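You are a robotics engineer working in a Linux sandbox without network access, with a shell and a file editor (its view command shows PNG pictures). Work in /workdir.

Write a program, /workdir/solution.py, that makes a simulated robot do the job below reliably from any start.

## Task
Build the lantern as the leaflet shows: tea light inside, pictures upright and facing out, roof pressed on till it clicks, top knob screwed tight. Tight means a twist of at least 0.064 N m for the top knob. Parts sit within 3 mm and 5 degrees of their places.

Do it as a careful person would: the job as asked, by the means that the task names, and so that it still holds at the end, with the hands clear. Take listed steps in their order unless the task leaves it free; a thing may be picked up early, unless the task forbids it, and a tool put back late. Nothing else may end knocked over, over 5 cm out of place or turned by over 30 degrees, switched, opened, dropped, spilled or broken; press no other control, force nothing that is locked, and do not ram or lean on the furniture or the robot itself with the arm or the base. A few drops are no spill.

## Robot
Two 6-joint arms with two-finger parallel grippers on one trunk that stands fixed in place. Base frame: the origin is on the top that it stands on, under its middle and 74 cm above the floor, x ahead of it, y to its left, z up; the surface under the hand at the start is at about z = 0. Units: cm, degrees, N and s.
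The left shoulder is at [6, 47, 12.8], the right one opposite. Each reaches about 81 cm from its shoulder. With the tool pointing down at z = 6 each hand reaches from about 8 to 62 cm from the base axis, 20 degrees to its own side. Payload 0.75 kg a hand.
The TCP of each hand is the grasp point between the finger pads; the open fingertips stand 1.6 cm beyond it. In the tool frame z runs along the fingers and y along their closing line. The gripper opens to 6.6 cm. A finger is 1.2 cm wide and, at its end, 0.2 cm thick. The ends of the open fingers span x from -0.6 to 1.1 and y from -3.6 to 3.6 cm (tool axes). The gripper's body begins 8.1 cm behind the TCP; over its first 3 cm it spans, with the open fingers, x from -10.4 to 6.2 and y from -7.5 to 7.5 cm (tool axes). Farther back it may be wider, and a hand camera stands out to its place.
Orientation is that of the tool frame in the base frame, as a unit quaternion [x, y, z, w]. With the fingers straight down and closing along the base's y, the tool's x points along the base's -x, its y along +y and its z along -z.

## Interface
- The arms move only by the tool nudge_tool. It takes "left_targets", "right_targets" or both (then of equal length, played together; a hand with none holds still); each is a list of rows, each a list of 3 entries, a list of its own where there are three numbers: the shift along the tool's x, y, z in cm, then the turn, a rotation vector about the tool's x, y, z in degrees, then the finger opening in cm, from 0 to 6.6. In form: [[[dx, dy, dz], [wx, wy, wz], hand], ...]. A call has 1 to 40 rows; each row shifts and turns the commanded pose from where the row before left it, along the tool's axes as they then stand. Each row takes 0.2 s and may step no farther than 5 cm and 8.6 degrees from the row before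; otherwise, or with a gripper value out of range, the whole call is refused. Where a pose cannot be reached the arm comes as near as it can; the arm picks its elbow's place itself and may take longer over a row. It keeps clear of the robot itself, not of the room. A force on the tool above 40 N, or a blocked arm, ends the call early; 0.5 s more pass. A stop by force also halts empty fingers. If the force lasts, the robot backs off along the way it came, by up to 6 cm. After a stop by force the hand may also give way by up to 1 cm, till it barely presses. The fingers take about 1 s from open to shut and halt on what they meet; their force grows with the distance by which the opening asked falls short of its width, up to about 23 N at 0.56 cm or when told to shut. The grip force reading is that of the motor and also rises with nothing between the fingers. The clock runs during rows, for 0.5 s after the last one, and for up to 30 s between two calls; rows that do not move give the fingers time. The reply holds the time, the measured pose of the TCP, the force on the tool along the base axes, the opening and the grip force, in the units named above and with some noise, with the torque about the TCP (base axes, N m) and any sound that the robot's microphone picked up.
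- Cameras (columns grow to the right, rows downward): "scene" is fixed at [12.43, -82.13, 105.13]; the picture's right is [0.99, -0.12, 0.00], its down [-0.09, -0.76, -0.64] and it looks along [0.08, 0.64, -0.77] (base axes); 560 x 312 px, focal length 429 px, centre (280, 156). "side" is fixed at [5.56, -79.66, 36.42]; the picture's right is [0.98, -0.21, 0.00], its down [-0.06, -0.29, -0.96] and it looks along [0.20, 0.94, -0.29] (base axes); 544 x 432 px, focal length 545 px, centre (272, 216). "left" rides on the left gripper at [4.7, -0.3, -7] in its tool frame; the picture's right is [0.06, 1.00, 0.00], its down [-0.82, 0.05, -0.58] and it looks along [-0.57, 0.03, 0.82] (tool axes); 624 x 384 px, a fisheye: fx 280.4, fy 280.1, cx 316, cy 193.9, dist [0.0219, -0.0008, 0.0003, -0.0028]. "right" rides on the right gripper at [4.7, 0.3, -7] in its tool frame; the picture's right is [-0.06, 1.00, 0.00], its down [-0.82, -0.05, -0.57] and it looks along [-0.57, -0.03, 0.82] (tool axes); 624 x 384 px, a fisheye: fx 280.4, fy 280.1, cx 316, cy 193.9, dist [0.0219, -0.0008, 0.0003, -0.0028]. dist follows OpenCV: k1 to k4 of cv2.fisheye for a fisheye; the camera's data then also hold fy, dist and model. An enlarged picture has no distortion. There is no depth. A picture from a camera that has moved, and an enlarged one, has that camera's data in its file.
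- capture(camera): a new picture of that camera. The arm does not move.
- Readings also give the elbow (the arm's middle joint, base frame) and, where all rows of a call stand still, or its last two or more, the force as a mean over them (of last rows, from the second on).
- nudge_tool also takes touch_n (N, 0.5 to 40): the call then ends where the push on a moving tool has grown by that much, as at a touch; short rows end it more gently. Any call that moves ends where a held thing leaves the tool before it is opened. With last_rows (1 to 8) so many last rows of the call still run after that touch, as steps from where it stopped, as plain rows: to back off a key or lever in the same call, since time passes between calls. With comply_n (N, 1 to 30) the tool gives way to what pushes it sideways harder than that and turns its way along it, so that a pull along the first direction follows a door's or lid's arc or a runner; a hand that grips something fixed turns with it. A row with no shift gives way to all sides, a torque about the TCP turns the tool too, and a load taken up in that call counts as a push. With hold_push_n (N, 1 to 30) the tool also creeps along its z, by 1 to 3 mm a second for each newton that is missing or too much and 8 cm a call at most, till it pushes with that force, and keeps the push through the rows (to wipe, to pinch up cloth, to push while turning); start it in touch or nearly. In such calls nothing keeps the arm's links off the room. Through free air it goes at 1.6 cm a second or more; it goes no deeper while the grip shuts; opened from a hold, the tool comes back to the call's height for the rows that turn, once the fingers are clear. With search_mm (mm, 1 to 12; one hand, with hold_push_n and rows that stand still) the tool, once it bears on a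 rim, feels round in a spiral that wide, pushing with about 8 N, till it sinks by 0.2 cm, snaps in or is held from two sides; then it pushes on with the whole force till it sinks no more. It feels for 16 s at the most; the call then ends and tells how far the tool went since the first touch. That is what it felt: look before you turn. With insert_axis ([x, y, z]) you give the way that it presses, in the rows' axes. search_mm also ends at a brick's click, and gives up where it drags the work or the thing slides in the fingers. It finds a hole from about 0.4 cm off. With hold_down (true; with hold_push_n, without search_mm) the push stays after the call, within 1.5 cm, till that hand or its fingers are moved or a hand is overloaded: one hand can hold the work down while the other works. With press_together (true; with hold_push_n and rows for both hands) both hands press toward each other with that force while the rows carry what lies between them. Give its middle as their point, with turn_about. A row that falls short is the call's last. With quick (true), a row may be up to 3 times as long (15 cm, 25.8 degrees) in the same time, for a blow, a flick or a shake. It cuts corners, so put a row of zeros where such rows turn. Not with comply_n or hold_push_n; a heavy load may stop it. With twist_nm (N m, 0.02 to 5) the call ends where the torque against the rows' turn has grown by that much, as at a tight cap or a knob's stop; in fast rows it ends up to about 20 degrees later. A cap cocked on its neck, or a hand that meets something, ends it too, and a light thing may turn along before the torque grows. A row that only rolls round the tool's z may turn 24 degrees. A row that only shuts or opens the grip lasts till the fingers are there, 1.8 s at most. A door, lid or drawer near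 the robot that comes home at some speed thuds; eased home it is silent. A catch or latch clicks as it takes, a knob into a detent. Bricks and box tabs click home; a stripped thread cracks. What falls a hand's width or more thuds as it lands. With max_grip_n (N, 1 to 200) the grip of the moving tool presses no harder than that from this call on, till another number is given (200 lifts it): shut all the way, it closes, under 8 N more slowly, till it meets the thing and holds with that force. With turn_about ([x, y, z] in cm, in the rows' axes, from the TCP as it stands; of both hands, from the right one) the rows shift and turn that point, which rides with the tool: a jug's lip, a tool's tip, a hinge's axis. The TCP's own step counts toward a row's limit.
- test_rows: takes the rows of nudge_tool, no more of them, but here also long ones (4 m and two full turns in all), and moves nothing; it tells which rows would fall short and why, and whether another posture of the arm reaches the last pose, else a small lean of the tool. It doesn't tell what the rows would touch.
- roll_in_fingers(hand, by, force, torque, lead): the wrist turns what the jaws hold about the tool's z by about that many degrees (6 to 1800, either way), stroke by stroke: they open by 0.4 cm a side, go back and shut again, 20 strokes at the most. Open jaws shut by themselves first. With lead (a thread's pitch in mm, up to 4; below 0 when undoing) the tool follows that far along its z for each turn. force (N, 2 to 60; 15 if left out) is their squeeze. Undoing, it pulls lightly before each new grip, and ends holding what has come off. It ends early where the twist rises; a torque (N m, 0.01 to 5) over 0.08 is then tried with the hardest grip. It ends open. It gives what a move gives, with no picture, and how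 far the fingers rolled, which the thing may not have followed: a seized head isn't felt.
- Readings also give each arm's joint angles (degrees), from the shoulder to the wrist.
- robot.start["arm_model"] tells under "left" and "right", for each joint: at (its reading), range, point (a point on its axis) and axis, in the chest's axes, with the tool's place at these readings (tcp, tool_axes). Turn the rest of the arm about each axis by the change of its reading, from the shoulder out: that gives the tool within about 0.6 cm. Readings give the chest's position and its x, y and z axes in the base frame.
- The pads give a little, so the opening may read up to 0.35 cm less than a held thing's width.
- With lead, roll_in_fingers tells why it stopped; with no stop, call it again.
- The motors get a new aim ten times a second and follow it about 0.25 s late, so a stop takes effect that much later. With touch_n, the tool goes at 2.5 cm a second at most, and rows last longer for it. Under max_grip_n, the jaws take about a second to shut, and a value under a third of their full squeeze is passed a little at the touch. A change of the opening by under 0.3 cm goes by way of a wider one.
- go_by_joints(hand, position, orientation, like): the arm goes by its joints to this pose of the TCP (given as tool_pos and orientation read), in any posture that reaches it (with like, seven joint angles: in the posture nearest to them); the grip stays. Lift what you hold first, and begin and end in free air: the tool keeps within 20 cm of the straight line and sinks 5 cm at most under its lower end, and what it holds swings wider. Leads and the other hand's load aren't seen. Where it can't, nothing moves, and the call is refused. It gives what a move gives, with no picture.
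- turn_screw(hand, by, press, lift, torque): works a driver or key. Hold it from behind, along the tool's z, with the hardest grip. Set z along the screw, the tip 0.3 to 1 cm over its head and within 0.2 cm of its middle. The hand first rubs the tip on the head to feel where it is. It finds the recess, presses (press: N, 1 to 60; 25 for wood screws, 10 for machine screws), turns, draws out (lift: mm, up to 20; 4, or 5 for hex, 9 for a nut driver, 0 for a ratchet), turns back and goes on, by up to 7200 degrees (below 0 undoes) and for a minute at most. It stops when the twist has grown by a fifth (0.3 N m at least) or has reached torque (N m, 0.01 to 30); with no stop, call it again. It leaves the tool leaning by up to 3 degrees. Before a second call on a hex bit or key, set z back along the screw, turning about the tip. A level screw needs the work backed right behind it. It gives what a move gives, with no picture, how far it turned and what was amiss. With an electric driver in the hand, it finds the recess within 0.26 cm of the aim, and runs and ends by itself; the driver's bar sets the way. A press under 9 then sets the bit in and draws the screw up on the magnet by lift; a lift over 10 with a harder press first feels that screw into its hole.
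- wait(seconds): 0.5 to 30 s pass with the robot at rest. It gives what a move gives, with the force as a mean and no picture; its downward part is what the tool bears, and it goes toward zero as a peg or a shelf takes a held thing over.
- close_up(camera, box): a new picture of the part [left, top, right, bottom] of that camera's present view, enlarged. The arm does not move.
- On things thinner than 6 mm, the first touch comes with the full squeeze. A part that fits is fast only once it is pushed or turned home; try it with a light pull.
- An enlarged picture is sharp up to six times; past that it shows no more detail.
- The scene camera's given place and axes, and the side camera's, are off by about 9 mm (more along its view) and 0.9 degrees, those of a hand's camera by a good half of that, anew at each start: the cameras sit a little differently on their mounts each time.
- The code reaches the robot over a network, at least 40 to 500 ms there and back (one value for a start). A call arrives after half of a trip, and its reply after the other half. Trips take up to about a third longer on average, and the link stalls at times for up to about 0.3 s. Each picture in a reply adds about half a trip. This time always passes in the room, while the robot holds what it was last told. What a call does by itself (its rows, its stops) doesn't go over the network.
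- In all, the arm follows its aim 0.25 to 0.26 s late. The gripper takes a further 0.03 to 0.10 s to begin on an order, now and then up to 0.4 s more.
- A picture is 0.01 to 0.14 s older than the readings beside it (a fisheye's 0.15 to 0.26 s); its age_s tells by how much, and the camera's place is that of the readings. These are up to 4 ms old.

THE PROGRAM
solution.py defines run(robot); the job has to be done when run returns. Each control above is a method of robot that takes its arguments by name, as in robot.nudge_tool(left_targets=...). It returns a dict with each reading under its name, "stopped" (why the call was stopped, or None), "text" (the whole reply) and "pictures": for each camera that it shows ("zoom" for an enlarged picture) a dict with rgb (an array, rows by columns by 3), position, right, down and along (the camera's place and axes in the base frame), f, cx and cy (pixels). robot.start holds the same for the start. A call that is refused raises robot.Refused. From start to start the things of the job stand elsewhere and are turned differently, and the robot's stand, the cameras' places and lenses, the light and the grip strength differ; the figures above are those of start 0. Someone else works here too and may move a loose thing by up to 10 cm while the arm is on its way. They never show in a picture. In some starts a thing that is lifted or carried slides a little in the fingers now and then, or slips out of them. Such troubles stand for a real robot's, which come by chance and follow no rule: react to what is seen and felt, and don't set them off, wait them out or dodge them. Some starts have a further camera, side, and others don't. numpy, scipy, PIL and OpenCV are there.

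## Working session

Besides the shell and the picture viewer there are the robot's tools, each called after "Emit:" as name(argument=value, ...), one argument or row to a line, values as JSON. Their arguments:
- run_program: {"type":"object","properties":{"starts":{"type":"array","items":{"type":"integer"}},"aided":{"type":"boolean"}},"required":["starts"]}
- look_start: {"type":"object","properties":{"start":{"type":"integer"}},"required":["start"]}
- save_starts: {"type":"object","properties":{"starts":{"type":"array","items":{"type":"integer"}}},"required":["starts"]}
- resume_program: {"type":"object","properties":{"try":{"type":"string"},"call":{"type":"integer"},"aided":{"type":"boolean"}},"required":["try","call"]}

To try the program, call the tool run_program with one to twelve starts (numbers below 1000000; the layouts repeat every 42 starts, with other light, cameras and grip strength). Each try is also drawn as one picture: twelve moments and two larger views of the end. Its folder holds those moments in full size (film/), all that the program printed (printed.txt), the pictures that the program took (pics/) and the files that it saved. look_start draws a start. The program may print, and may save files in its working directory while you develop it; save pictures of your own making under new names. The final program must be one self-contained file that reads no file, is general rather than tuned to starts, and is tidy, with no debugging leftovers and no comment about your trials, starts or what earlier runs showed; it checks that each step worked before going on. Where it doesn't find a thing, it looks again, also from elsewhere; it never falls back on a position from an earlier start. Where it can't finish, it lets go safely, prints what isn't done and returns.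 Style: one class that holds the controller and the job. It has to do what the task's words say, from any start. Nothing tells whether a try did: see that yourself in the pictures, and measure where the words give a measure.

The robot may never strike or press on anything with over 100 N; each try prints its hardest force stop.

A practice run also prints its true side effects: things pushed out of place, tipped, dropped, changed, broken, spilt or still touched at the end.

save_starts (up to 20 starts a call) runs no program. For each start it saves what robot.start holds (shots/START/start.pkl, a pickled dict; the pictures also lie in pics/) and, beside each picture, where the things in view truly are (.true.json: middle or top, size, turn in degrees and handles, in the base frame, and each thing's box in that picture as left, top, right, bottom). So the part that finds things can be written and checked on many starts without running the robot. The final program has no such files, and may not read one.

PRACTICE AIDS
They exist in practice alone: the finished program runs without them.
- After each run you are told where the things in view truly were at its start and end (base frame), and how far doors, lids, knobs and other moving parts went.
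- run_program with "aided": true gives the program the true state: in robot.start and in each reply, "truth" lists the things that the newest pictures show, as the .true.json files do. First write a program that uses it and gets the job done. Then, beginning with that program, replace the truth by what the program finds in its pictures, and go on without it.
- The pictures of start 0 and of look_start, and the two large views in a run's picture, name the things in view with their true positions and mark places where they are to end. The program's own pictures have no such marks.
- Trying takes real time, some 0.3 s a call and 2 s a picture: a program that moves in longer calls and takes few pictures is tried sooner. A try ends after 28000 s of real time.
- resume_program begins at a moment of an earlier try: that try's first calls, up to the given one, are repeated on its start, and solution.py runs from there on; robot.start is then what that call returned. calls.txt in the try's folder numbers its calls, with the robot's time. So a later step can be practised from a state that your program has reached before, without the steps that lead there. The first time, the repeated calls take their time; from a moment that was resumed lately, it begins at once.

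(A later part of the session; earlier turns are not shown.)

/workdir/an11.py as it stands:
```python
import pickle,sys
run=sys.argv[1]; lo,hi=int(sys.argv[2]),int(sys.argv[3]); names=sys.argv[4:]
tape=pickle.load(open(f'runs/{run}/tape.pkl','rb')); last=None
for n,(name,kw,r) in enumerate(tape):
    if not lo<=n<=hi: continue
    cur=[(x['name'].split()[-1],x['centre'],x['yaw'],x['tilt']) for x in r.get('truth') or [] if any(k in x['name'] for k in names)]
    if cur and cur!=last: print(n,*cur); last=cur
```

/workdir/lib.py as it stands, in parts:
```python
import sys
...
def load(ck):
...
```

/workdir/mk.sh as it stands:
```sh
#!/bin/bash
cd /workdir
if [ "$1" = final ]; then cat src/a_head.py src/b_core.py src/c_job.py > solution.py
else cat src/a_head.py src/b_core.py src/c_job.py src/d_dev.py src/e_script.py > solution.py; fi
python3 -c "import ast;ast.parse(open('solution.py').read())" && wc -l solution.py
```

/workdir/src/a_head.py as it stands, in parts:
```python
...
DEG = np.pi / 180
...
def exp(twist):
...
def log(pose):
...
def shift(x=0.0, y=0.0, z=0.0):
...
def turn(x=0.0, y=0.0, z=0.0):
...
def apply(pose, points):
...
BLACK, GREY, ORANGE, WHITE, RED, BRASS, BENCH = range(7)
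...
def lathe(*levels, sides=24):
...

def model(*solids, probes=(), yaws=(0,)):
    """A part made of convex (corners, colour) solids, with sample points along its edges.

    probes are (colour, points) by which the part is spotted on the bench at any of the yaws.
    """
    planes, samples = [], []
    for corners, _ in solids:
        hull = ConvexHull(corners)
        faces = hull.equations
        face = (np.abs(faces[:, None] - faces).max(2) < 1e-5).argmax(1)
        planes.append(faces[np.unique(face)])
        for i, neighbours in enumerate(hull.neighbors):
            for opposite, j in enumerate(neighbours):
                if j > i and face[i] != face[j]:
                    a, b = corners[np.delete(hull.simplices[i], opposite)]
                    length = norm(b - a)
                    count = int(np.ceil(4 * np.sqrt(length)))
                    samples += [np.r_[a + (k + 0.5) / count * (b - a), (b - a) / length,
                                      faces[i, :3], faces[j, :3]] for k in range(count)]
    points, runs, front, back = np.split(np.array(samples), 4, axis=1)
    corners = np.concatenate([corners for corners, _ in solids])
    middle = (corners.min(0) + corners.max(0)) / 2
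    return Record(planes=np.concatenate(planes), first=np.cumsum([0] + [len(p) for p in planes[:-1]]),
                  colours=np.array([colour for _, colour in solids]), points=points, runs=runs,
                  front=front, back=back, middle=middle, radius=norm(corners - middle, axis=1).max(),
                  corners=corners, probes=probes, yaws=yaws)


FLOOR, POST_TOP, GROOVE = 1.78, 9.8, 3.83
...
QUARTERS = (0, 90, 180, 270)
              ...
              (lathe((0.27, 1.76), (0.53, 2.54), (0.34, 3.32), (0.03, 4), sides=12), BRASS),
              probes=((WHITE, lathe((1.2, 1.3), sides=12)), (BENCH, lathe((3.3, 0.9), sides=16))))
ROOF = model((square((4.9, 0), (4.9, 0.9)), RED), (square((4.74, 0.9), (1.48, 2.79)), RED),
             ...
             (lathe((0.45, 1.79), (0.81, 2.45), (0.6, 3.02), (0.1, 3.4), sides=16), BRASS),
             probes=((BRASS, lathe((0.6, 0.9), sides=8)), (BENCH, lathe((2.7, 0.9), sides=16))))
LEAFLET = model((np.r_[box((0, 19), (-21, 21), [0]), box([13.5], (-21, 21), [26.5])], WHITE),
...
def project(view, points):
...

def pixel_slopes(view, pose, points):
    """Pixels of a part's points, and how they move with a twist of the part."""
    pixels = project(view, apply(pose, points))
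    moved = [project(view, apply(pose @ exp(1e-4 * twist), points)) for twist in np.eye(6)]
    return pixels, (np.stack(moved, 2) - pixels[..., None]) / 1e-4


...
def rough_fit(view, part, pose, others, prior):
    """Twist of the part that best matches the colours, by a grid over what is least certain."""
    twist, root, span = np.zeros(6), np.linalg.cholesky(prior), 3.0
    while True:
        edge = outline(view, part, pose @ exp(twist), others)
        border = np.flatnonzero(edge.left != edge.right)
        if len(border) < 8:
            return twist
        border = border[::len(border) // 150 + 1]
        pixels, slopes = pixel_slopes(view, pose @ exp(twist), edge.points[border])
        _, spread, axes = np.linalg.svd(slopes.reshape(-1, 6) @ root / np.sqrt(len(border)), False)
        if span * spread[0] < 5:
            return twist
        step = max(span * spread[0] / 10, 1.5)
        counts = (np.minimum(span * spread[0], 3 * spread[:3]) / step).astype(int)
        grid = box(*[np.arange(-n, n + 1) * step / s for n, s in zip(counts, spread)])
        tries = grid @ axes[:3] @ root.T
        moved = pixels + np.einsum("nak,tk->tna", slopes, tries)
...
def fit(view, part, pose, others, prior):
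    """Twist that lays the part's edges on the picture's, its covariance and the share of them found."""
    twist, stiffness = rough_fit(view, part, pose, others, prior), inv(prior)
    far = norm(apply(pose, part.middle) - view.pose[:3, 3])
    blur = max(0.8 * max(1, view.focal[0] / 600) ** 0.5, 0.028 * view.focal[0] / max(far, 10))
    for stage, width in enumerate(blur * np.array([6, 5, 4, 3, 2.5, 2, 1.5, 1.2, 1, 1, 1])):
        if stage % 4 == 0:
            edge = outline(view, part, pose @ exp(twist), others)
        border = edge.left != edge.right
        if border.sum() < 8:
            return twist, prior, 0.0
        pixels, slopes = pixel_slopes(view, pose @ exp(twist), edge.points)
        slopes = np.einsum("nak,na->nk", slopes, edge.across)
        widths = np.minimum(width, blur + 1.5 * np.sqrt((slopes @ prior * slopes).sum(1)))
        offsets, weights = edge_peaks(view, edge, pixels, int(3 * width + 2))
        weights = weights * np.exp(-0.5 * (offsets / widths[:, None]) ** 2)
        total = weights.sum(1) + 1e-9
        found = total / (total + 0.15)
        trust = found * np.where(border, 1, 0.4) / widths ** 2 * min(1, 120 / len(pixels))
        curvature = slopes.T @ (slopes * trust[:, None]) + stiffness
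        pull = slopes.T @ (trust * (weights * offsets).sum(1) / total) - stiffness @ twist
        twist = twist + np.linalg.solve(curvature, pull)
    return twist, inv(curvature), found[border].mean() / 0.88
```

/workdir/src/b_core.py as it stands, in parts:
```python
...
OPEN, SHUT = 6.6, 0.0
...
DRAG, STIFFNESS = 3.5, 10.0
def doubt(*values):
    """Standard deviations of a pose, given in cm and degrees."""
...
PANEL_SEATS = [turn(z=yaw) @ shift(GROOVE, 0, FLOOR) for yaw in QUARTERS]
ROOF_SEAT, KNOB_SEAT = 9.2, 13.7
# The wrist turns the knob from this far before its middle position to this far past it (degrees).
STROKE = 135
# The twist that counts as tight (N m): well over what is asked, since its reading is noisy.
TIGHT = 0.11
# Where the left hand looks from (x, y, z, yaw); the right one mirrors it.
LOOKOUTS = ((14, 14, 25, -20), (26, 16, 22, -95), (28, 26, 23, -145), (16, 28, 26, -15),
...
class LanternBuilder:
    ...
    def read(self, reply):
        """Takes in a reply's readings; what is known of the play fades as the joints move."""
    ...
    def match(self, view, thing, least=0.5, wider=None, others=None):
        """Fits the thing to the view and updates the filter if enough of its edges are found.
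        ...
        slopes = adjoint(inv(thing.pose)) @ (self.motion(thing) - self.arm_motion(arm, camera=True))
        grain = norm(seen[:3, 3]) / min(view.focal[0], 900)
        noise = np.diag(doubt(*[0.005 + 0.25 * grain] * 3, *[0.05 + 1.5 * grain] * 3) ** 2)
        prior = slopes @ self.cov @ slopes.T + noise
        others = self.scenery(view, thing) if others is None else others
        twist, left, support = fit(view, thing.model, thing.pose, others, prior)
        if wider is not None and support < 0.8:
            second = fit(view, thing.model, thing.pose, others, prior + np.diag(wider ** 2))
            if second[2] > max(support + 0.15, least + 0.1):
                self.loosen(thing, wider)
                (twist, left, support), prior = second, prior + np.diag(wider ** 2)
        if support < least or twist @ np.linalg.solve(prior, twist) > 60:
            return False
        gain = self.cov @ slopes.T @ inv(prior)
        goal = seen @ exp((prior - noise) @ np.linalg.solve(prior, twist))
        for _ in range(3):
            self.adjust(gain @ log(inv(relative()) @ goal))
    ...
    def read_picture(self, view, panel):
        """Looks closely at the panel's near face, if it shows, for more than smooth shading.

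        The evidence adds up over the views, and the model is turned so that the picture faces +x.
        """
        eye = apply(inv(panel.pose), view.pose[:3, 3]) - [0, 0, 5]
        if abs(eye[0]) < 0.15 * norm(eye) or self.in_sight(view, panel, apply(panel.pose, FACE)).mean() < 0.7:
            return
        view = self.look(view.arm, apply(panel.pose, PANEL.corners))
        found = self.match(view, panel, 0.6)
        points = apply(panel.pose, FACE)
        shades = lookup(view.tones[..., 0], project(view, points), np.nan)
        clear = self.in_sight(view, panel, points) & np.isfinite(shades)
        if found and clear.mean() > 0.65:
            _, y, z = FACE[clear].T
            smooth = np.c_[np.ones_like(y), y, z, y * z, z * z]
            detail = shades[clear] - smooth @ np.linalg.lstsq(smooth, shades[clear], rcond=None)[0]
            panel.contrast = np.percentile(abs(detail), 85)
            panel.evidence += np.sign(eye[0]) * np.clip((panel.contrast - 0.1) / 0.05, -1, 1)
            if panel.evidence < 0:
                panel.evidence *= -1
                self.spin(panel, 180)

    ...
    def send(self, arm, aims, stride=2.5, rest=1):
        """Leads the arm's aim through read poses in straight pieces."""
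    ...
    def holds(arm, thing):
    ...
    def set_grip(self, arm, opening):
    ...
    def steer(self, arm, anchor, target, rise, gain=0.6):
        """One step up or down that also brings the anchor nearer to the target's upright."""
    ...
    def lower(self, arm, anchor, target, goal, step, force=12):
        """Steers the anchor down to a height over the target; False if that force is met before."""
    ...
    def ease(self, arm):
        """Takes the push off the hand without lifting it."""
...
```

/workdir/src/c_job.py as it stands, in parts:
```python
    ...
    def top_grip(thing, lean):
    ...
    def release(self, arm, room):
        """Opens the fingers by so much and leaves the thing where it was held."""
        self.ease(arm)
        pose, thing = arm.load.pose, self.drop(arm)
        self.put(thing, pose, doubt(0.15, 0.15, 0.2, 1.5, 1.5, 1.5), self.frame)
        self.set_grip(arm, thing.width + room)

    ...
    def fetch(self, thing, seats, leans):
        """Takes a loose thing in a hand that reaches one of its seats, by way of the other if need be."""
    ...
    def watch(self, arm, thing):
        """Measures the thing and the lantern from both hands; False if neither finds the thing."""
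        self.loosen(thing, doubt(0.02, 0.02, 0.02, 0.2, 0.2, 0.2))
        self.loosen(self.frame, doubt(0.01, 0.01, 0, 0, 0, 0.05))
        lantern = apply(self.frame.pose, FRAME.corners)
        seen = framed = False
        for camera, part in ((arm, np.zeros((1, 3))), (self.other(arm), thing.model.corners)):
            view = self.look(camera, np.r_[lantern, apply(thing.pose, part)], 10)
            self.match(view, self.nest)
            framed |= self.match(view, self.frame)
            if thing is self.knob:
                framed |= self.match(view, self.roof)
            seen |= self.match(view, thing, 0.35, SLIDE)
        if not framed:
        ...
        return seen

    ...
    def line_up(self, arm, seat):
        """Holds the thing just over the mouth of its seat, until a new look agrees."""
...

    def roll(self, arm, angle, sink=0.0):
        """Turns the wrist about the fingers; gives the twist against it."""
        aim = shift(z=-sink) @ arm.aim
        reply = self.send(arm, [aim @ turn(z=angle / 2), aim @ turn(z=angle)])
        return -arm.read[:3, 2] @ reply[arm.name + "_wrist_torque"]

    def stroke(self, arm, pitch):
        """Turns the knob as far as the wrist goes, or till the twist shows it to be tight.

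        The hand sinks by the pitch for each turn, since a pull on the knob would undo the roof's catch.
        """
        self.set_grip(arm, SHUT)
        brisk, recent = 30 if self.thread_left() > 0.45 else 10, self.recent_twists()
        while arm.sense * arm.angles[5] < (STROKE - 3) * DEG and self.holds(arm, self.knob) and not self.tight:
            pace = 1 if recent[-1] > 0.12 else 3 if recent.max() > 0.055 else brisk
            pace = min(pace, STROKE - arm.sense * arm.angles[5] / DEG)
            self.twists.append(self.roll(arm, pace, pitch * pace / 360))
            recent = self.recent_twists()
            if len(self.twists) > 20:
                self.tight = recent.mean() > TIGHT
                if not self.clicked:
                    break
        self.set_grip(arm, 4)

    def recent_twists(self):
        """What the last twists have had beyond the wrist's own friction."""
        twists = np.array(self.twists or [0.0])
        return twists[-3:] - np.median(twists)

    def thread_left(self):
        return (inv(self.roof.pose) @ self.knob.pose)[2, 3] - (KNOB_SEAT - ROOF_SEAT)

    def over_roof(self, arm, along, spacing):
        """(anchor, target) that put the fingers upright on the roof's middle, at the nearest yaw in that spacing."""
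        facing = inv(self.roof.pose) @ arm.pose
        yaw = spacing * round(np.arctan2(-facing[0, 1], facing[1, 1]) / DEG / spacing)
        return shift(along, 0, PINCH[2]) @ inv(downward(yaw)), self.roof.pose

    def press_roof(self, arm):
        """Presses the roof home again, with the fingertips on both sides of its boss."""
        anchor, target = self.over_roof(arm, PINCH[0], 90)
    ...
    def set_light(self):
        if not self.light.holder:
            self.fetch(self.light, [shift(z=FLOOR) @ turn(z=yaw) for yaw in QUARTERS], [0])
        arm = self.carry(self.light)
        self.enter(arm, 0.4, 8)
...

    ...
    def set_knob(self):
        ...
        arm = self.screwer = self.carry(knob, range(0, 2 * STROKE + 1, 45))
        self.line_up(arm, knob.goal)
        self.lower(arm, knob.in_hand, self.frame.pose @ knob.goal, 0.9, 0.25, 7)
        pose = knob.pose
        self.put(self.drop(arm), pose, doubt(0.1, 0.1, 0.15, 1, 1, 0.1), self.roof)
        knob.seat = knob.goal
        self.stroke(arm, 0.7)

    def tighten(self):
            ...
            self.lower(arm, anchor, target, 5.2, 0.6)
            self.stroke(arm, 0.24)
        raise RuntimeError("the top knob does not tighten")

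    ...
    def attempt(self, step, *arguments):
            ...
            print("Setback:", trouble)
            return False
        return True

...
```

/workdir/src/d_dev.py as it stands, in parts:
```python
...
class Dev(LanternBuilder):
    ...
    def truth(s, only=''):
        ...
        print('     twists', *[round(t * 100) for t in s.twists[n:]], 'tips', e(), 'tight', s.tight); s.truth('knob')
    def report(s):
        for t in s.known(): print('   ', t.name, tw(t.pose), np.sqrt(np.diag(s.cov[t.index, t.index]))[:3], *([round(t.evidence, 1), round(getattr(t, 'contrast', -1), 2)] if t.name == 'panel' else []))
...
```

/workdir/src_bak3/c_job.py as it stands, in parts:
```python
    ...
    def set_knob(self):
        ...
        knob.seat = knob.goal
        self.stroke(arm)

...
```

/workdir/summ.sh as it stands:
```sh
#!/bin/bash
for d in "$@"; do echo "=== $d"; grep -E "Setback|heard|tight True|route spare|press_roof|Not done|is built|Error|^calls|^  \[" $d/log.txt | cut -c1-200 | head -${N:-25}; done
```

```bash
cd /workdir && cat > an15.py <<'E'
import re,glob,sys,pickle,numpy as np
for f in sorted(glob.glob(sys.argv[1]+'/log.txt')):
    L=open(f).read().split('\n'); i=next((i for i,l in enumerate(L) if 'stroke knob' in l),None)
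    if i is None: continue
    n=int(re.search(r'\[(\d+)\]',L[i])[1]); tape=pickle.load(open(f[:-7]+'tape.pkl','rb'))
    st=[l for l in L[:i] if l.startswith('    st')][-1]; w=[l for l in L[:i] if l.startswith('   W')][-1]
    m=re.match(r'\s+st\[(\d+)\]\s+(\S+) off \[(.*?)\] lag \[(.*?)\] F \[(.*?)\] (\S+)',st)
    def tr(k):
        t={x['name']:x for x in tape[k][2].get('truth') or []}
        if 'top knob' not in t: return None
        return (np.array(t['top knob']['centre'])-t['lantern roof']['centre']).round(1).tolist()
    nxt=next(l for l in L[i:] if l.startswith('   W'))
    print(f[9:-8],'off',np.array(m[3].split(),float)[:3],'F',m[5],'hand',re.search(r'hand \[(.*?)\]',w)[1],'true',tr(n),tr(n+4),tr(n+11),'next',nxt.split('[')[2].split()[:3][-1], 'pop' if any('pop' in l for l in L[i-8:i+4]) else '')
E
python3 an15.py 'runs/031_*'; python3 an11.py 031_start24 352 372 knob roof | cut -c1-110; N=30 ./summ.sh runs/031_* | grep -v "snap\|^calls\|built\|frame can\|can't be found" | cut -c1-150
```

```text
start14 off [-0.03  0.03  0.88] F 2.2, -5.9, 5.2 hand -0.05  0.01  1.83 true [0.0, 0.0, 4.3] [0.0, 0.0, 4.2] [0.0, 0.0, 4.2] next 0.77 
start16 off [-0.03  0.03  0.82] F 1.6, -5.3, 5.9 hand 0.01 0.   1.97 true [0.1, 0.0, 4.2] [0.0, 0.0, 4.2] [0.0, 0.0, 4.2] next 0.75 
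start19 off [-0.12  0.03  0.86] F 2.7, -6.5, 7.1 hand 0.04 0.   1.82 true [0.0, 0.0, 4.2] [0.0, 0.0, 4.2] [0.0, 0.0, 4.1] next 0.76 pop
start20 off [-0.07  0.01  0.82] F -0.2, 0.3, 6.6 hand 0.05 0.02 1.71 true [0.0, 0.0, 4.2] [0.0, 0.1, 4.2] [0.0, 0.0, 4.2] next 0.7 
start21 off [-0.04  0.02  0.87] F 1.6, -4.1, 9.1 hand 0.22 0.   1.61 true [0.0, 0.0, 4.3] [0.0, 0.0, 4.2] [0.0, 0.0, 4.2] next 0.75 
start22 off [-0.05 -0.03  0.9 ] F 0.0, -2.3, 6.0 hand 0.05 0.01 1.92 true [0.0, 0.0, 4.3] [0.0, 0.0, 4.2] [0.0, 0.0, 4.2] next 0.77 
start23 off [ 0.09 -0.03  0.9 ] F 1.2, 8.3, 0.7 hand  0.11 -0.01  1.99 true [0.0, 0.0, 4.4] [0.0, 0.0, 4.2] [0.0, 0.0, 4.2] next 0.77 
start24 off [-0.07  0.08  0.95] F 5.4, -14.1, 9.6 hand 0.24 0.02 1.84 true [0.0, 0.1, 4.3] [0.0, 0.4, 4.6] [1.0, 0.8, 3.9] next 0.98 
start25 off [-0.02  0.01  0.81] F 1.3, -4.6, 3.0 hand -0.18  0.02  1.68 true [0.0, 0.0, 4.3] [0.0, 0.0, 4.2] [0.0, 0.0, 4.2] next 0.69 
start4 off [ 0.05 -0.    1.07] F 4.6, 11.6, 8.2 hand 0.18 0.   1.85 true [0.0, -0.1, 4.3] [0.0, -0.1, 4.5] [0.0, 0.0, 4.2] next 1.02 
start6 off [-0.02 -0.    0.9 ] F 0.5, -4.3, 6.8 hand 0.07 0.02 1.73 true [0.0, -0.1, 4.2] [0.0, 0.0, 4.2] [0.0, 0.0, 4.2] next 0.8 
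start7 off [-0.07  0.04  0.9 ] F -2.9, 3.6, -0.3 hand 0.12 0.   1.77 true [0.1, 0.0, 4.3] [0.0, 0.0, 4.3] [0.0, 0.0, 4.2] next 0.79 
352 ('roof', [24.5, 0.1, 11.9], 90.0, 0) ('knob', [24.5, 0.0, 17.2], -11.0, 0)
353 ('roof', [24.5, 0.1, 11.9], 90.0, 0) ('knob', [24.3, 0.1, 16.5], -11.0, 0)
354 ('roof', [24.5, 0.1, 11.9], 90.0, 0) ('knob', [24.3, 0.1, 16.4], -11.0, 0)
356 ('roof', [24.4, 0.1, 11.9], 90.0, 0) ('knob', [24.4, 0.1, 16.1], -11.0, 0)
359 ('roof', [24.4, 0.2, 11.9], 90.0, 1) ('knob', [24.4, 0.3, 16.2], -11.0, 1)
360 ('roof', [24.4, 0.2, 11.9], 90.0, 1) ('knob', [24.4, 0.3, 16.4], -11.0, 1)
361 ('roof', [24.4, 0.1, 11.9], 90.0, 0) ('knob', [24.5, 0.3, 16.6], -41.0, 1)
362 ('roof', [24.4, 0.1, 11.9], 90.0, 0) ('knob', [24.4, 0.3, 16.5], -71.0, 1)
363 ('roof', [24.4, 0.1, 11.9], 90.0, 0) ('knob', [24.4, 0.5, 16.5], -101.0, 1)
364 ('roof', [24.4, 0.1, 11.9], 90.0, 0) ('knob', [24.5, 0.6, 16.3], -131.0, 1)
365 ('roof', [24.4, 0.1, 11.9], 90.0, 0) ('knob', [24.6, 0.8, 16.3], -161.0, 1)
366 ('roof', [24.4, 0.1, 11.9], 90.0, 0) ('knob', [24.7, 0.8, 16.3], 169.0, 1)
367 ('roof', [24.4, 0.1, 11.9], 90.0, 0) ('knob', [24.8, 0.6, 16.4], 139.0, 0)
368 ('roof', [24.4, 0.1, 11.9], 90.0, 0) ('knob', [24.9, 0.4, 16.3], 109.0, 1)
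369 ('roof', [24.4, 0.1, 11.9], 90.0, 0) ('knob', [24.9, 0.4, 16.3], 79.0, 1)
370 ('roof', [24.4, 0.1, 11.9], 90.0, 0) ('knob', [25.4, 0.9, 15.8], 86.0, 31)
371 ('roof', [24.4, 0.1, 11.9], 90.0, 0) ('knob', [25.3, 1.0, 15.8], 86.0, 31)
=== runs/031_start14
  [608] nudge_tool: None heard: pop
## [609] press_roof
     twists 4 -4 3 5 4 1 3 4 6 5 5 15 17 16 tips [-0.02  0.07  5.33] tight True
=== runs/031_start16
     twists 3 4 5 4 3 2 7 2 4 3 3 2 0 1 6 3 4 6 3 2 4 1 2 6 3 9 13 14 17 tips [-0.05 -0.04  4.97] tight True
=== runs/031_start19
       raise RuntimeError(f"the {thing.name} does not go in")
   RuntimeError: the tea light does not go in
Setback: the tea light does not go in
  [836] nudge_tool: None heard: pop
## [842] press_roof
     twists 4 15 36 tips [0.01 0.01 5.06] tight True
=== runs/031_start20
     twists 7 17 15 19 tips [0.04 0.09 5.03] tight True
=== runs/031_start21
     twists 6 3 3 5 7 7 7 3 7 3 3 1 5 6 5 6 4 3 3 4 5 3 7 7 8 14 15 16 16 tips [-0.02 -0.11  5.13] tight True
=== runs/031_start22
       raise RuntimeError(f"the {thing.name} is not where it was")
   RuntimeError: the tea light is not where it was
Setback: the tea light is not where it was
     twists 10 14 28 tips [ 0.01 -0.01  5.12] tight True
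=== runs/031_start23
  route spare right -1.5
     twists 10 9 14 10 12 13 29 tips [0.02 0.05 5.12] tight True
=== runs/031_start24
       raise RuntimeError("the top knob has come off")
   RuntimeError: the top knob has come off
Setback: the top knob has come off
Not done: top knob, tightening
=== runs/031_start25
     twists 16 13 30 tips [-0.01  0.11  5.  ] tight True
=== runs/031_start4
     twists 1 4 1 1 3 1 3 4 3 4 3 3 7 12 10 15 12 17 tips [-0.11  0.01  5.09] tight True
=== runs/031_start6
     twists 7 2 5 4 5 2 5 6 2 0 3 3 1 1 6 6 0 3 7 4 3 3 -1 4 3 10 13 16 15 tips [0.07 0.05 4.78] tight True
=== runs/031_start7
     twists 15 12 24 tips [0.02 0.03 5.21] tight True
```

```bash
cd /workdir && cat > an16.py <<'E'
import pickle,sys,re,numpy as np
for run in sys.argv[1:]:
    L=open(f'runs/{run}/log.txt').read(); ns=[int(x) for x in re.findall(r'\[(\d+)\] stroke',L)]
    tape=pickle.load(open(f'runs/{run}/tape.pkl','rb')); print(run)
    def show(a,b):
        out=[]
        for n in range(a,b):
            name,kw,r=tape[n]
            if name!='nudge_tool': break
            h=list(kw)[0][:-8]; w=sum(x[1][2] for x in kw[h+'_targets']); k=[t['yaw'] for t in r.get('truth') or [] if 'knob' in t['name']]
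            out.append(f"({w:.0f} q{r[h+'_joint angles'][6]:.1f} k{k[0] if k else 0:.0f} T{r[h+'_wrist_torque'][2]*100:.0f} F{r[h+'_wrist_force'][2]:.0f})")
        return out
    o=show(ns[-2]+1,ns[-1]); print('  prev',*o[-9:-2]); print('  last',*show(ns[-1]+1,min(ns[-1]+40,len(tape)))[-13:-3])
E
python3 an16.py 031_start22 031_start25 031_start19 031_start23 031_start4 031_start21
```

```text
031_start22
  prev (10 q-74.5 k-38 T8 F11) (10 q-84.6 k-48 T3 F1) (10 q-94.3 k-58 T6 F6) (10 q-104.7 k-69 T1 F3) (10 q-114.6 k-78 T4 F9) (10 q-124.3 k-88 T9 F6) (10 q-133.8 k-97 T12 F0)
  last (0 q134.9 k-97 T2 F1) (3 q132.9 k-99 T10 F3) (3 q129.8 k-102 T14 F2) (3 q128.1 k-104 T28 F4) (0 q125.7 k-104 T-1 F2) (-0 q125.6 k-104 T-4 F-4)
031_start25
  prev (10 q-94.6 k-133 T5 F4) (10 q-104.6 k-143 T3 F0) (10 q-114.7 k-153 T5 F3) (10 q-124.5 k-162 T11 F0) (3 q-127.1 k-165 T12 F-0) (3 q-129.8 k-168 T13 F-0) (3 q-132.9 k-171 T12 F0)
  last (0 q135.0 k-171 T6 F1) (3 q133.3 k-172 T15 F8) (3 q130.0 k-176 T13 F0) (3 q128.2 k-177 T30 F3) (0 q126.2 k-177 T0 F-1) (0 q126.1 k-177 T4 F-4)
031_start19
  prev (10 q-74.6 k156 T7 F10) (10 q-84.9 k146 T2 F5) (10 q-94.7 k136 T7 F9) (10 q-104.5 k127 T5 F10) (10 q-114.9 k116 T6 F7) (10 q-124.3 k107 T5 F6) (10 q-134.0 k97 T17 F9)
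  last (0 q135.8 k97 T-6 F4) (1 q135.8 k97 T4 F6) (3 q133.2 k94 T16 F8) (3 q131.1 k93 T37 F7) (0 q129.4 k93 T4 F2) (-0 q129.3 k93 T4 F-4)
031_start23
  prev (10 q72.4 k-112 T6 F9) (10 q82.4 k-122 T2 F9) (10 q92.3 k-132 T3 F9) (10 q102.5 k-142 T4 F8) (10 q112.4 k-152 T6 F6) (10 q122.5 k-162 T5 F6) (10 q132.1 k-172 T3 F6)
  last (0 q-134.9 k-172 T6 F1) (10 q-125.6 k179 T10 F-0) (3 q-122.8 k176 T9 F-0) (3 q-119.9 k173 T14 F-0) (3 q-116.6 k170 T10 F-1) (3 q-113.9 k167 T12 F1) (3 q-110.9 k164 T13 F0) (3 q-108.6 k163 T29 F0) (0 q-106.9 k164 T2 F-1) (-0 q-106.9 k164 T-1 F-4)
031_start4
  prev (10 q75.1 k152 T3 F4) (10 q85.1 k142 T4 F0) (10 q95.0 k132 T4 F4) (10 q105.2 k122 T5 F-0) (10 q115.4 k112 T1 F11) (10 q124.9 k102 T1 F4) (10 q135.0 k92 T-1 F1)
  last (10 q-24.5 k-18 T3 F2) (10 q-14.6 k-27 T3 F6) (10 q-4.7 k-37 T7 F1) (10 q4.8 k-47 T12 F0) (3 q7.8 k-50 T10 F0) (3 q10.4 k-53 T15 F-1) (1 q11.6 k-54 T12 F-0) (3 q14.5 k-57 T17 F-0) (0 q15.2 k-56 T1 F1) (0 q15.2 k-56 T0 F-6)
031_start21
  prev (10 q-74.8 k-176 T0 F9) (10 q-85.1 k174 T5 F9) (10 q-95.1 k163 T3 F2) (10 q-105.0 k154 T6 F11) (10 q-114.9 k144 T3 F3) (10 q-125.0 k134 T2 F8) (10 q-134.9 k124 T4 F5)
  last (10 q-84.7 k-96 T3 F4) (10 q-94.4 k-105 T7 F4) (10 q-104.7 k-116 T7 F3) (10 q-114.7 k-126 T8 F3) (10 q-124.3 k-135 T14 F4) (3 q-127.2 k-138 T15 F2) (3 q-130.1 k-141 T16 F5) (3 q-132.7 k-144 T16 F3) (0 q-133.8 k-144 T3 F1) (-0 q-133.8 k-144 T6 F-4)
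```

```bash
cd /workdir && grep -B14 -A4 "pop" runs/031_start14/log.txt | grep -v "m\[" | cut -c1-170; python3 an11.py 031_start14 600 610 roof knob | cut -c1-120; grep -B8 -A6 "pop" runs/031_start19/log.txt | grep -v "m\[\|TRUE" | cut -c1-170; grep -h PIC runs/031_*/log.txt | awk '{k=$0~/near side/?"near":"far"; print k, $(NF-2), $NF}' | sort | awk '{a[$1]=a[$1]" "$2; s[$3]++} END{for(k in a)print k,a[k]; for(k in s)print k,s[k]}' | cut -c1-700
```

```text
   W[587] top knob True [-0.05  0.06  0.21 -0.16  0.17  0.48] hand [ 0.02 -0.02  2.64] [ -0.27   0.04 -57.3 ]
    st[588] -0.37 off [ 0.02 -0.08  5.78 -0.29 -0.04 -0.38] lag [-0.11 -0.03  0.66] F [3.0, -6.7, 3.3] 3.98
    st[589] -0.35 off [-0.01 -0.02  5.31 -0.29 -0.04 -0.36] lag [-0.09 -0.06  0.78] F [2.4, -6.1, 2.1] 3.98
    st[590] -0.20 off [ 0.04 -0.01  5.28 -0.22 -0.12  0.15] lag [-0.13 -0.06  0.61] F [0.3, 0.8, -0.6] 3.98
    st[591] -0.20 off [-0.02 -0.03  5.26 -0.28 -0.03  0.15] lag [-0.08 -0.04  0.43] F [1.1, -3.6, 2.7] 3.98
    st[592] -0.20 off [-0.02 -0.04  5.15 -0.28 -0.03  0.16] lag [-0.08 -0.03  0.34] F [1.7, -3.4, 2.2] 3.98
## [592] stroke knob [-0.01  0.01  4.75 -0.1   0.24] tips [-0.02 -0.04  5.15] lag [-0.08 -0.03  0.34]
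  [608] nudge_tool: None heard: pop
     twists 5 3 3 1 4 -1 4 2 0 5 0 4 2 0 4 tips [ 0.02 -0.08  5.04] tight False
   TRUE top knob [24.5, 4.9, 15.5] yaw 93.0 tilt 0
## [609] press_roof
    st[610]  1.20 off [-0.02  0.12  6.03  0.39  0.17  0.16] lag [-0.11 -0.07  0.59] F [-4.3, 9.8, -3.1] 4.07
600 ('roof', [24.5, 5.0, 11.9], 0.0, 0) ('knob', [24.5, 5.0, 15.5], 173.0, 0)
601 ('roof', [24.5, 5.0, 11.9], -1.0, 0) ('knob', [24.5, 5.0, 15.5], 163.0, 0)
602 ('roof', [24.5, 5.0, 11.9], -1.0, 0) ('knob', [24.5, 5.0, 15.5], 153.0, 0)
603 ('roof', [24.5, 4.9, 11.9], 0.0, 0) ('knob', [24.5, 4.9, 15.5], 143.0, 0)
604 ('roof', [24.5, 4.9, 11.9], 0.0, 0) ('knob', [24.5, 4.9, 15.5], 133.0, 0)
605 ('roof', [24.5, 4.9, 11.9], 0.0, 0) ('knob', [24.5, 4.9, 15.5], 123.0, 0)
606 ('roof', [24.5, 4.9, 11.9], 0.0, 0) ('knob', [24.5, 4.9, 15.5], 113.0, 0)
607 ('roof', [24.5, 4.9, 11.9], 0.0, 0) ('knob', [24.5, 4.9, 15.5], 103.0, 0)
608 ('roof', [24.5, 4.9, 11.9], -1.0, 0) ('knob', [24.5, 4.9, 15.5], 93.0, 0)
   W[827] top knob True [-0.04 -0.01  1.8   0.28  0.08  0.2 ] hand [0.04 0.   1.82] [  0.42   0.26 -57.29]
    st[828] -0.25 off [-0.07 -0.08  1.7   0.18  0.15 -0.2 ] lag [-0.14  0.03 -0.34] F [0.4, -0.8, 3.8] 2.45
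    st[829] -0.25 off [ 0.01  0.01  1.32  0.28  0.09 -0.18] lag [-0.13 -0.02 -0.21] F [1.8, -2.1, 3.6] 2.45
    st[830] -0.25 off [-0.01  0.07  1.05  0.29  0.08 -0.16] lag [-0.06 -0.04 -0.19] F [0.7, -2.5, 3.6] 2.45
    st[831] -0.20 off [-0.12  0.03  0.86 -0.1   0.31  0.12] lag [-0.01  0.06 -0.2 ] F [2.7, -6.5, 7.1] 2.45
## [831] stroke knob [-0.03 -0.03  5.38 -0.22  0.33] tips [-0.    0.01  5.63] lag [-0.01  0.06 -0.2 ]
  [836] nudge_tool: None heard: pop
     twists 4 5 6 6 1 4 4 -1 3 tips [0.1  0.09 5.31] tight False
== checkpoint s8 call 842 clock 1312.8
near  0.135 0.145 0.152 0.172 0.175 0.187 0.189 0.191 0.191 0.222 0.251 0.252 0.254 0.256 0.265 0.271 0.282 0.284 0.294 0.296 0.298 0.299 0.303 0.31 0.312 0.315 0.317 0.323 0.326 0.329 0.33 0.333 0.334 0.335 0.335 0.337 0.339 0.342 0.343 0.345 0.348 0.351 0.353 0.353 0.356 0.362 0.364 0.37 0.372 0.374 0.375 0.376 0.379 0.399 0.401
far  0.012 0.014 0.016 0.017 0.017 0.024 0.024 0.026 0.027 0.03
- 65
```

```bash
cd /workdir && python3 - <<'E'
def sub(s,a,b):
    assert s.count(a)==1,(s.count(a),a); return s.replace(a,b)
p='src/a_head.py'; s=open(p).read()
s=sub(s,"def model(*solids, probes=(), yaws=(0,)):","def model(*solids, probes=(), yaws=(0,), turned=False):")
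s=sub(s,"""    probes are (colour, points) by which the part is spotted on the bench at any of the yaws.
""","""    probes are (colour, points) by which the part is spotted on the bench at any of the yaws.
    A turned part is round, so that no picture tells its yaw.
""")
s=sub(s,"corners=corners, probes=probes, yaws=yaws)","corners=corners, probes=probes, yaws=yaws, turned=turned)")
s=sub(s,"(BENCH, lathe((3.3, 0.9), sides=16))))","(BENCH, lathe((3.3, 0.9), sides=16))), turned=True)")
s=sub(s,"(BENCH, lathe((2.7, 0.9), sides=16))))","(BENCH, lathe((2.7, 0.9), sides=16))), turned=True)")
s=sub(s,"def pixel_slopes(view, pose, points):","def pixel_slopes(view, part, pose, points):")
s=sub(s,"""    moved = [project(view, apply(pose @ exp(1e-4 * twist), points)) for twist in np.eye(6)]
""","""    twists = np.diag([1, 1, 1, 1, 1, not part.turned])
    moved = [project(view, apply(pose @ exp(1e-4 * twist), points)) for twist in twists]
""")
s=sub(s,"pixel_slopes(view, pose @ exp(twist), edge.points[border])","pixel_slopes(view, part, pose @ exp(twist), edge.points[border])")
s=sub(s,"pixel_slopes(view, pose @ exp(twist), edge.points)","pixel_slopes(view, part, pose @ exp(twist), edge.points)")
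open(p,'w').write(s)

p='src/b_core.py'; s=open(p).read()
s=sub(s,"max(support + 0.15, least + 0.1)","max(support + 0.15, 0.62)")
s=sub(s,"(panel.contrast - 0.1) / 0.05","(panel.contrast - 0.08) / 0.04")
s=sub(s,"""                self.ease(arm)
                return False""","""                return False""")
s=sub(s,"""# The twist that counts as tight (N m): well over what is asked, since its reading is noisy.
TIGHT = 0.11
""","""# Twists that count as tight (N m), in a single reading and in a mean: over what is asked, for their noise.
TIGHT_ONCE, TIGHT_MEAN = 0.17, 0.1
""")
open(p,'w').write(s)

p='src/c_job.py'; s=open(p).read()
s=sub(s,"framed |= self.match(view, self.frame)","framed |= self.match(view, self.frame, wider=doubt(0.2, 0.2, 0.1, 1, 1, 2))")
s=sub(s,"""            self.fetch(self.light, [shift(z=FLOOR) @ turn(z=yaw) for yaw in QUARTERS], [0])""",
"""            self.fetch(self.light, [shift(z=FLOOR) @ turn(z=yaw) for yaw in QUARTERS], [FINGER_LEAN])""")
old=s[s.index("    def roll("):s.index("    def thread_left")]
new='''    def roll(self, arm, angle, sink=0.0):
        """Turns the wrist about the fingers, or about what they hold."""
        pivot = shift(*arm.load.in_hand[:2, 3]) if arm.load else np.eye(4)
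        aim = shift(z=-sink) @ arm.aim @ pivot
        return self.send(arm, [aim @ turn(z=share * angle) @ inv(pivot) for share in (0.5, 1)])

    def screw(self, arm, angle):
        """Turns the knob on by the angle and notes the twist against it.

        The hand sinks with the thread, since a pull on the knob would undo the roof's catch.
        """
        reply = self.roll(arm, angle, PITCH * angle / 360)
        self.twists.append(-arm.read[:3, 2] @ reply[arm.name + "_wrist_torque"])

    def catch_thread(self, arm):
        """Turns the held knob on the stud, centred and lightly pressed; True once it has sunk into the thread."""
        knob = self.knob
        self.line_up(arm, knob.goal)
        seat = self.roof.pose @ inv(self.roof.seat) @ knob.goal
        self.lower(arm, knob.in_hand, seat, 0.9, 0.25, 8)
        for yaw in range(30, 2 * STROKE + 1, 30):
            self.screw(arm, 30)
            loose = self.thread_left() > 0.85
            if loose or arm.push < DRAG:
                self.steer(arm, knob.in_hand, seat @ turn(z=-yaw), -0.15 * (arm.push < 10), 0.5 * loose)
        if self.watch(arm, knob) and self.thread_left() < 0.88:
            return True
        self.roll(arm, -2 * STROKE, -0.3)
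        self.steer(arm, knob.in_hand, seat, 1.6, 0)
        return False

    def stroke(self, arm):
        """Turns the knob as far as the wrist goes, or till the twist shows it to be tight."""
        self.set_grip(arm, SHUT)
        brisk = 30 if self.thread_left() > 0.45 else 8
        while self.clicked and not self.tight and self.holds(arm, self.knob):
            room = STROKE - arm.sense * arm.angles[5] / DEG
            if room < 3:
                break
            self.screw(arm, min(room, 1.5 if self.recent_twists()[-3:].max() > 0.055 else brisk))
            twists = self.recent_twists()
            self.tight = self.thread_left() < 0.6 and (twists[-1] > TIGHT_ONCE or twists.mean() > TIGHT_MEAN)
        self.set_grip(arm, 4)

    def recent_twists(self):
        """What the last twists have had beyond the wrist's own friction."""
        return np.array(self.twists[-10:]) - np.median(self.twists)

'''
s=s.replace(old,new)
s=sub(s,"""        self.line_up(arm, knob.goal)
        self.lower(arm, knob.in_hand, self.frame.pose @ knob.goal, 0.9, 0.25, 7)
        pose = knob.pose
""","""        if not any(self.catch_thread(arm) for _ in range(3)):
            raise RuntimeError("the top knob does not catch the thread")
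        pose = knob.pose
""")
s=sub(s,"        self.stroke(arm, 0.7)","        self.set_grip(arm, 4)")
s=sub(s,"self.stroke(arm, 0.24)","self.stroke(arm)")
open(p,'w').write(s)
p='src/b_core.py'; s=open(p).read()
s=sub(s,"ROOF_SEAT, KNOB_SEAT = 9.2, 13.7\n","ROOF_SEAT, KNOB_SEAT, PITCH = 9.2, 13.7, 0.24\n# The fingers widen more on one side: at this lean they pass midway between the posts (degrees).\nFINGER_LEAN = 5\n")
open(p,'w').write(s)

p='src/d_dev.py'; s=open(p).read()
s=sub(s,"    def report(s):","""    def catch_thread(s, arm):
        print(f'## [{s.robot.n}] catch_thread'); ok = super().catch_thread(arm); print('   caught', ok, round(s.thread_left(), 2)); s.truth('knob'); return ok
    def loosen(s, thing, d):
        if d.max() > 0.15: print('   WIDE', thing.name)
        super().loosen(thing, d)
    def report(s):""")
open(p,'w').write(s)
E
./mk.sh; python3 - <<'E'
exec(open('/workdir/lib.py').read())
s=load('/workdir/runs/031_start19/ck_s1.pkl')
for lean in (0,5):
    g=s.top_grip(s.light,lean); T=shift(z=FLOOR)@g
    # finger side lines extrapolated to the post tops
    for x0,x1 in ((-0.16,-2.18),(0.88,2.0)):
        a,b=apply(T,np.array([[x0,0,1.56],[x1,0,-4]])); t=(POST_TOP-a[2])/(b[2]-a[2]); print(lean,(a+t*(b-a)).round(2),a.round(2))
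E
```

```text
1518 solution.py
0 [3.04 0.   9.8 ] [0.51 0.   2.83]
0 [-1.93  0.    9.8 ] [-0.53  0.    2.83]
5 [2.35 0.   9.8 ] [0.51 0.   2.92]
5 [-2.58  0.    9.8 ] [-0.53  0.    2.83]
```

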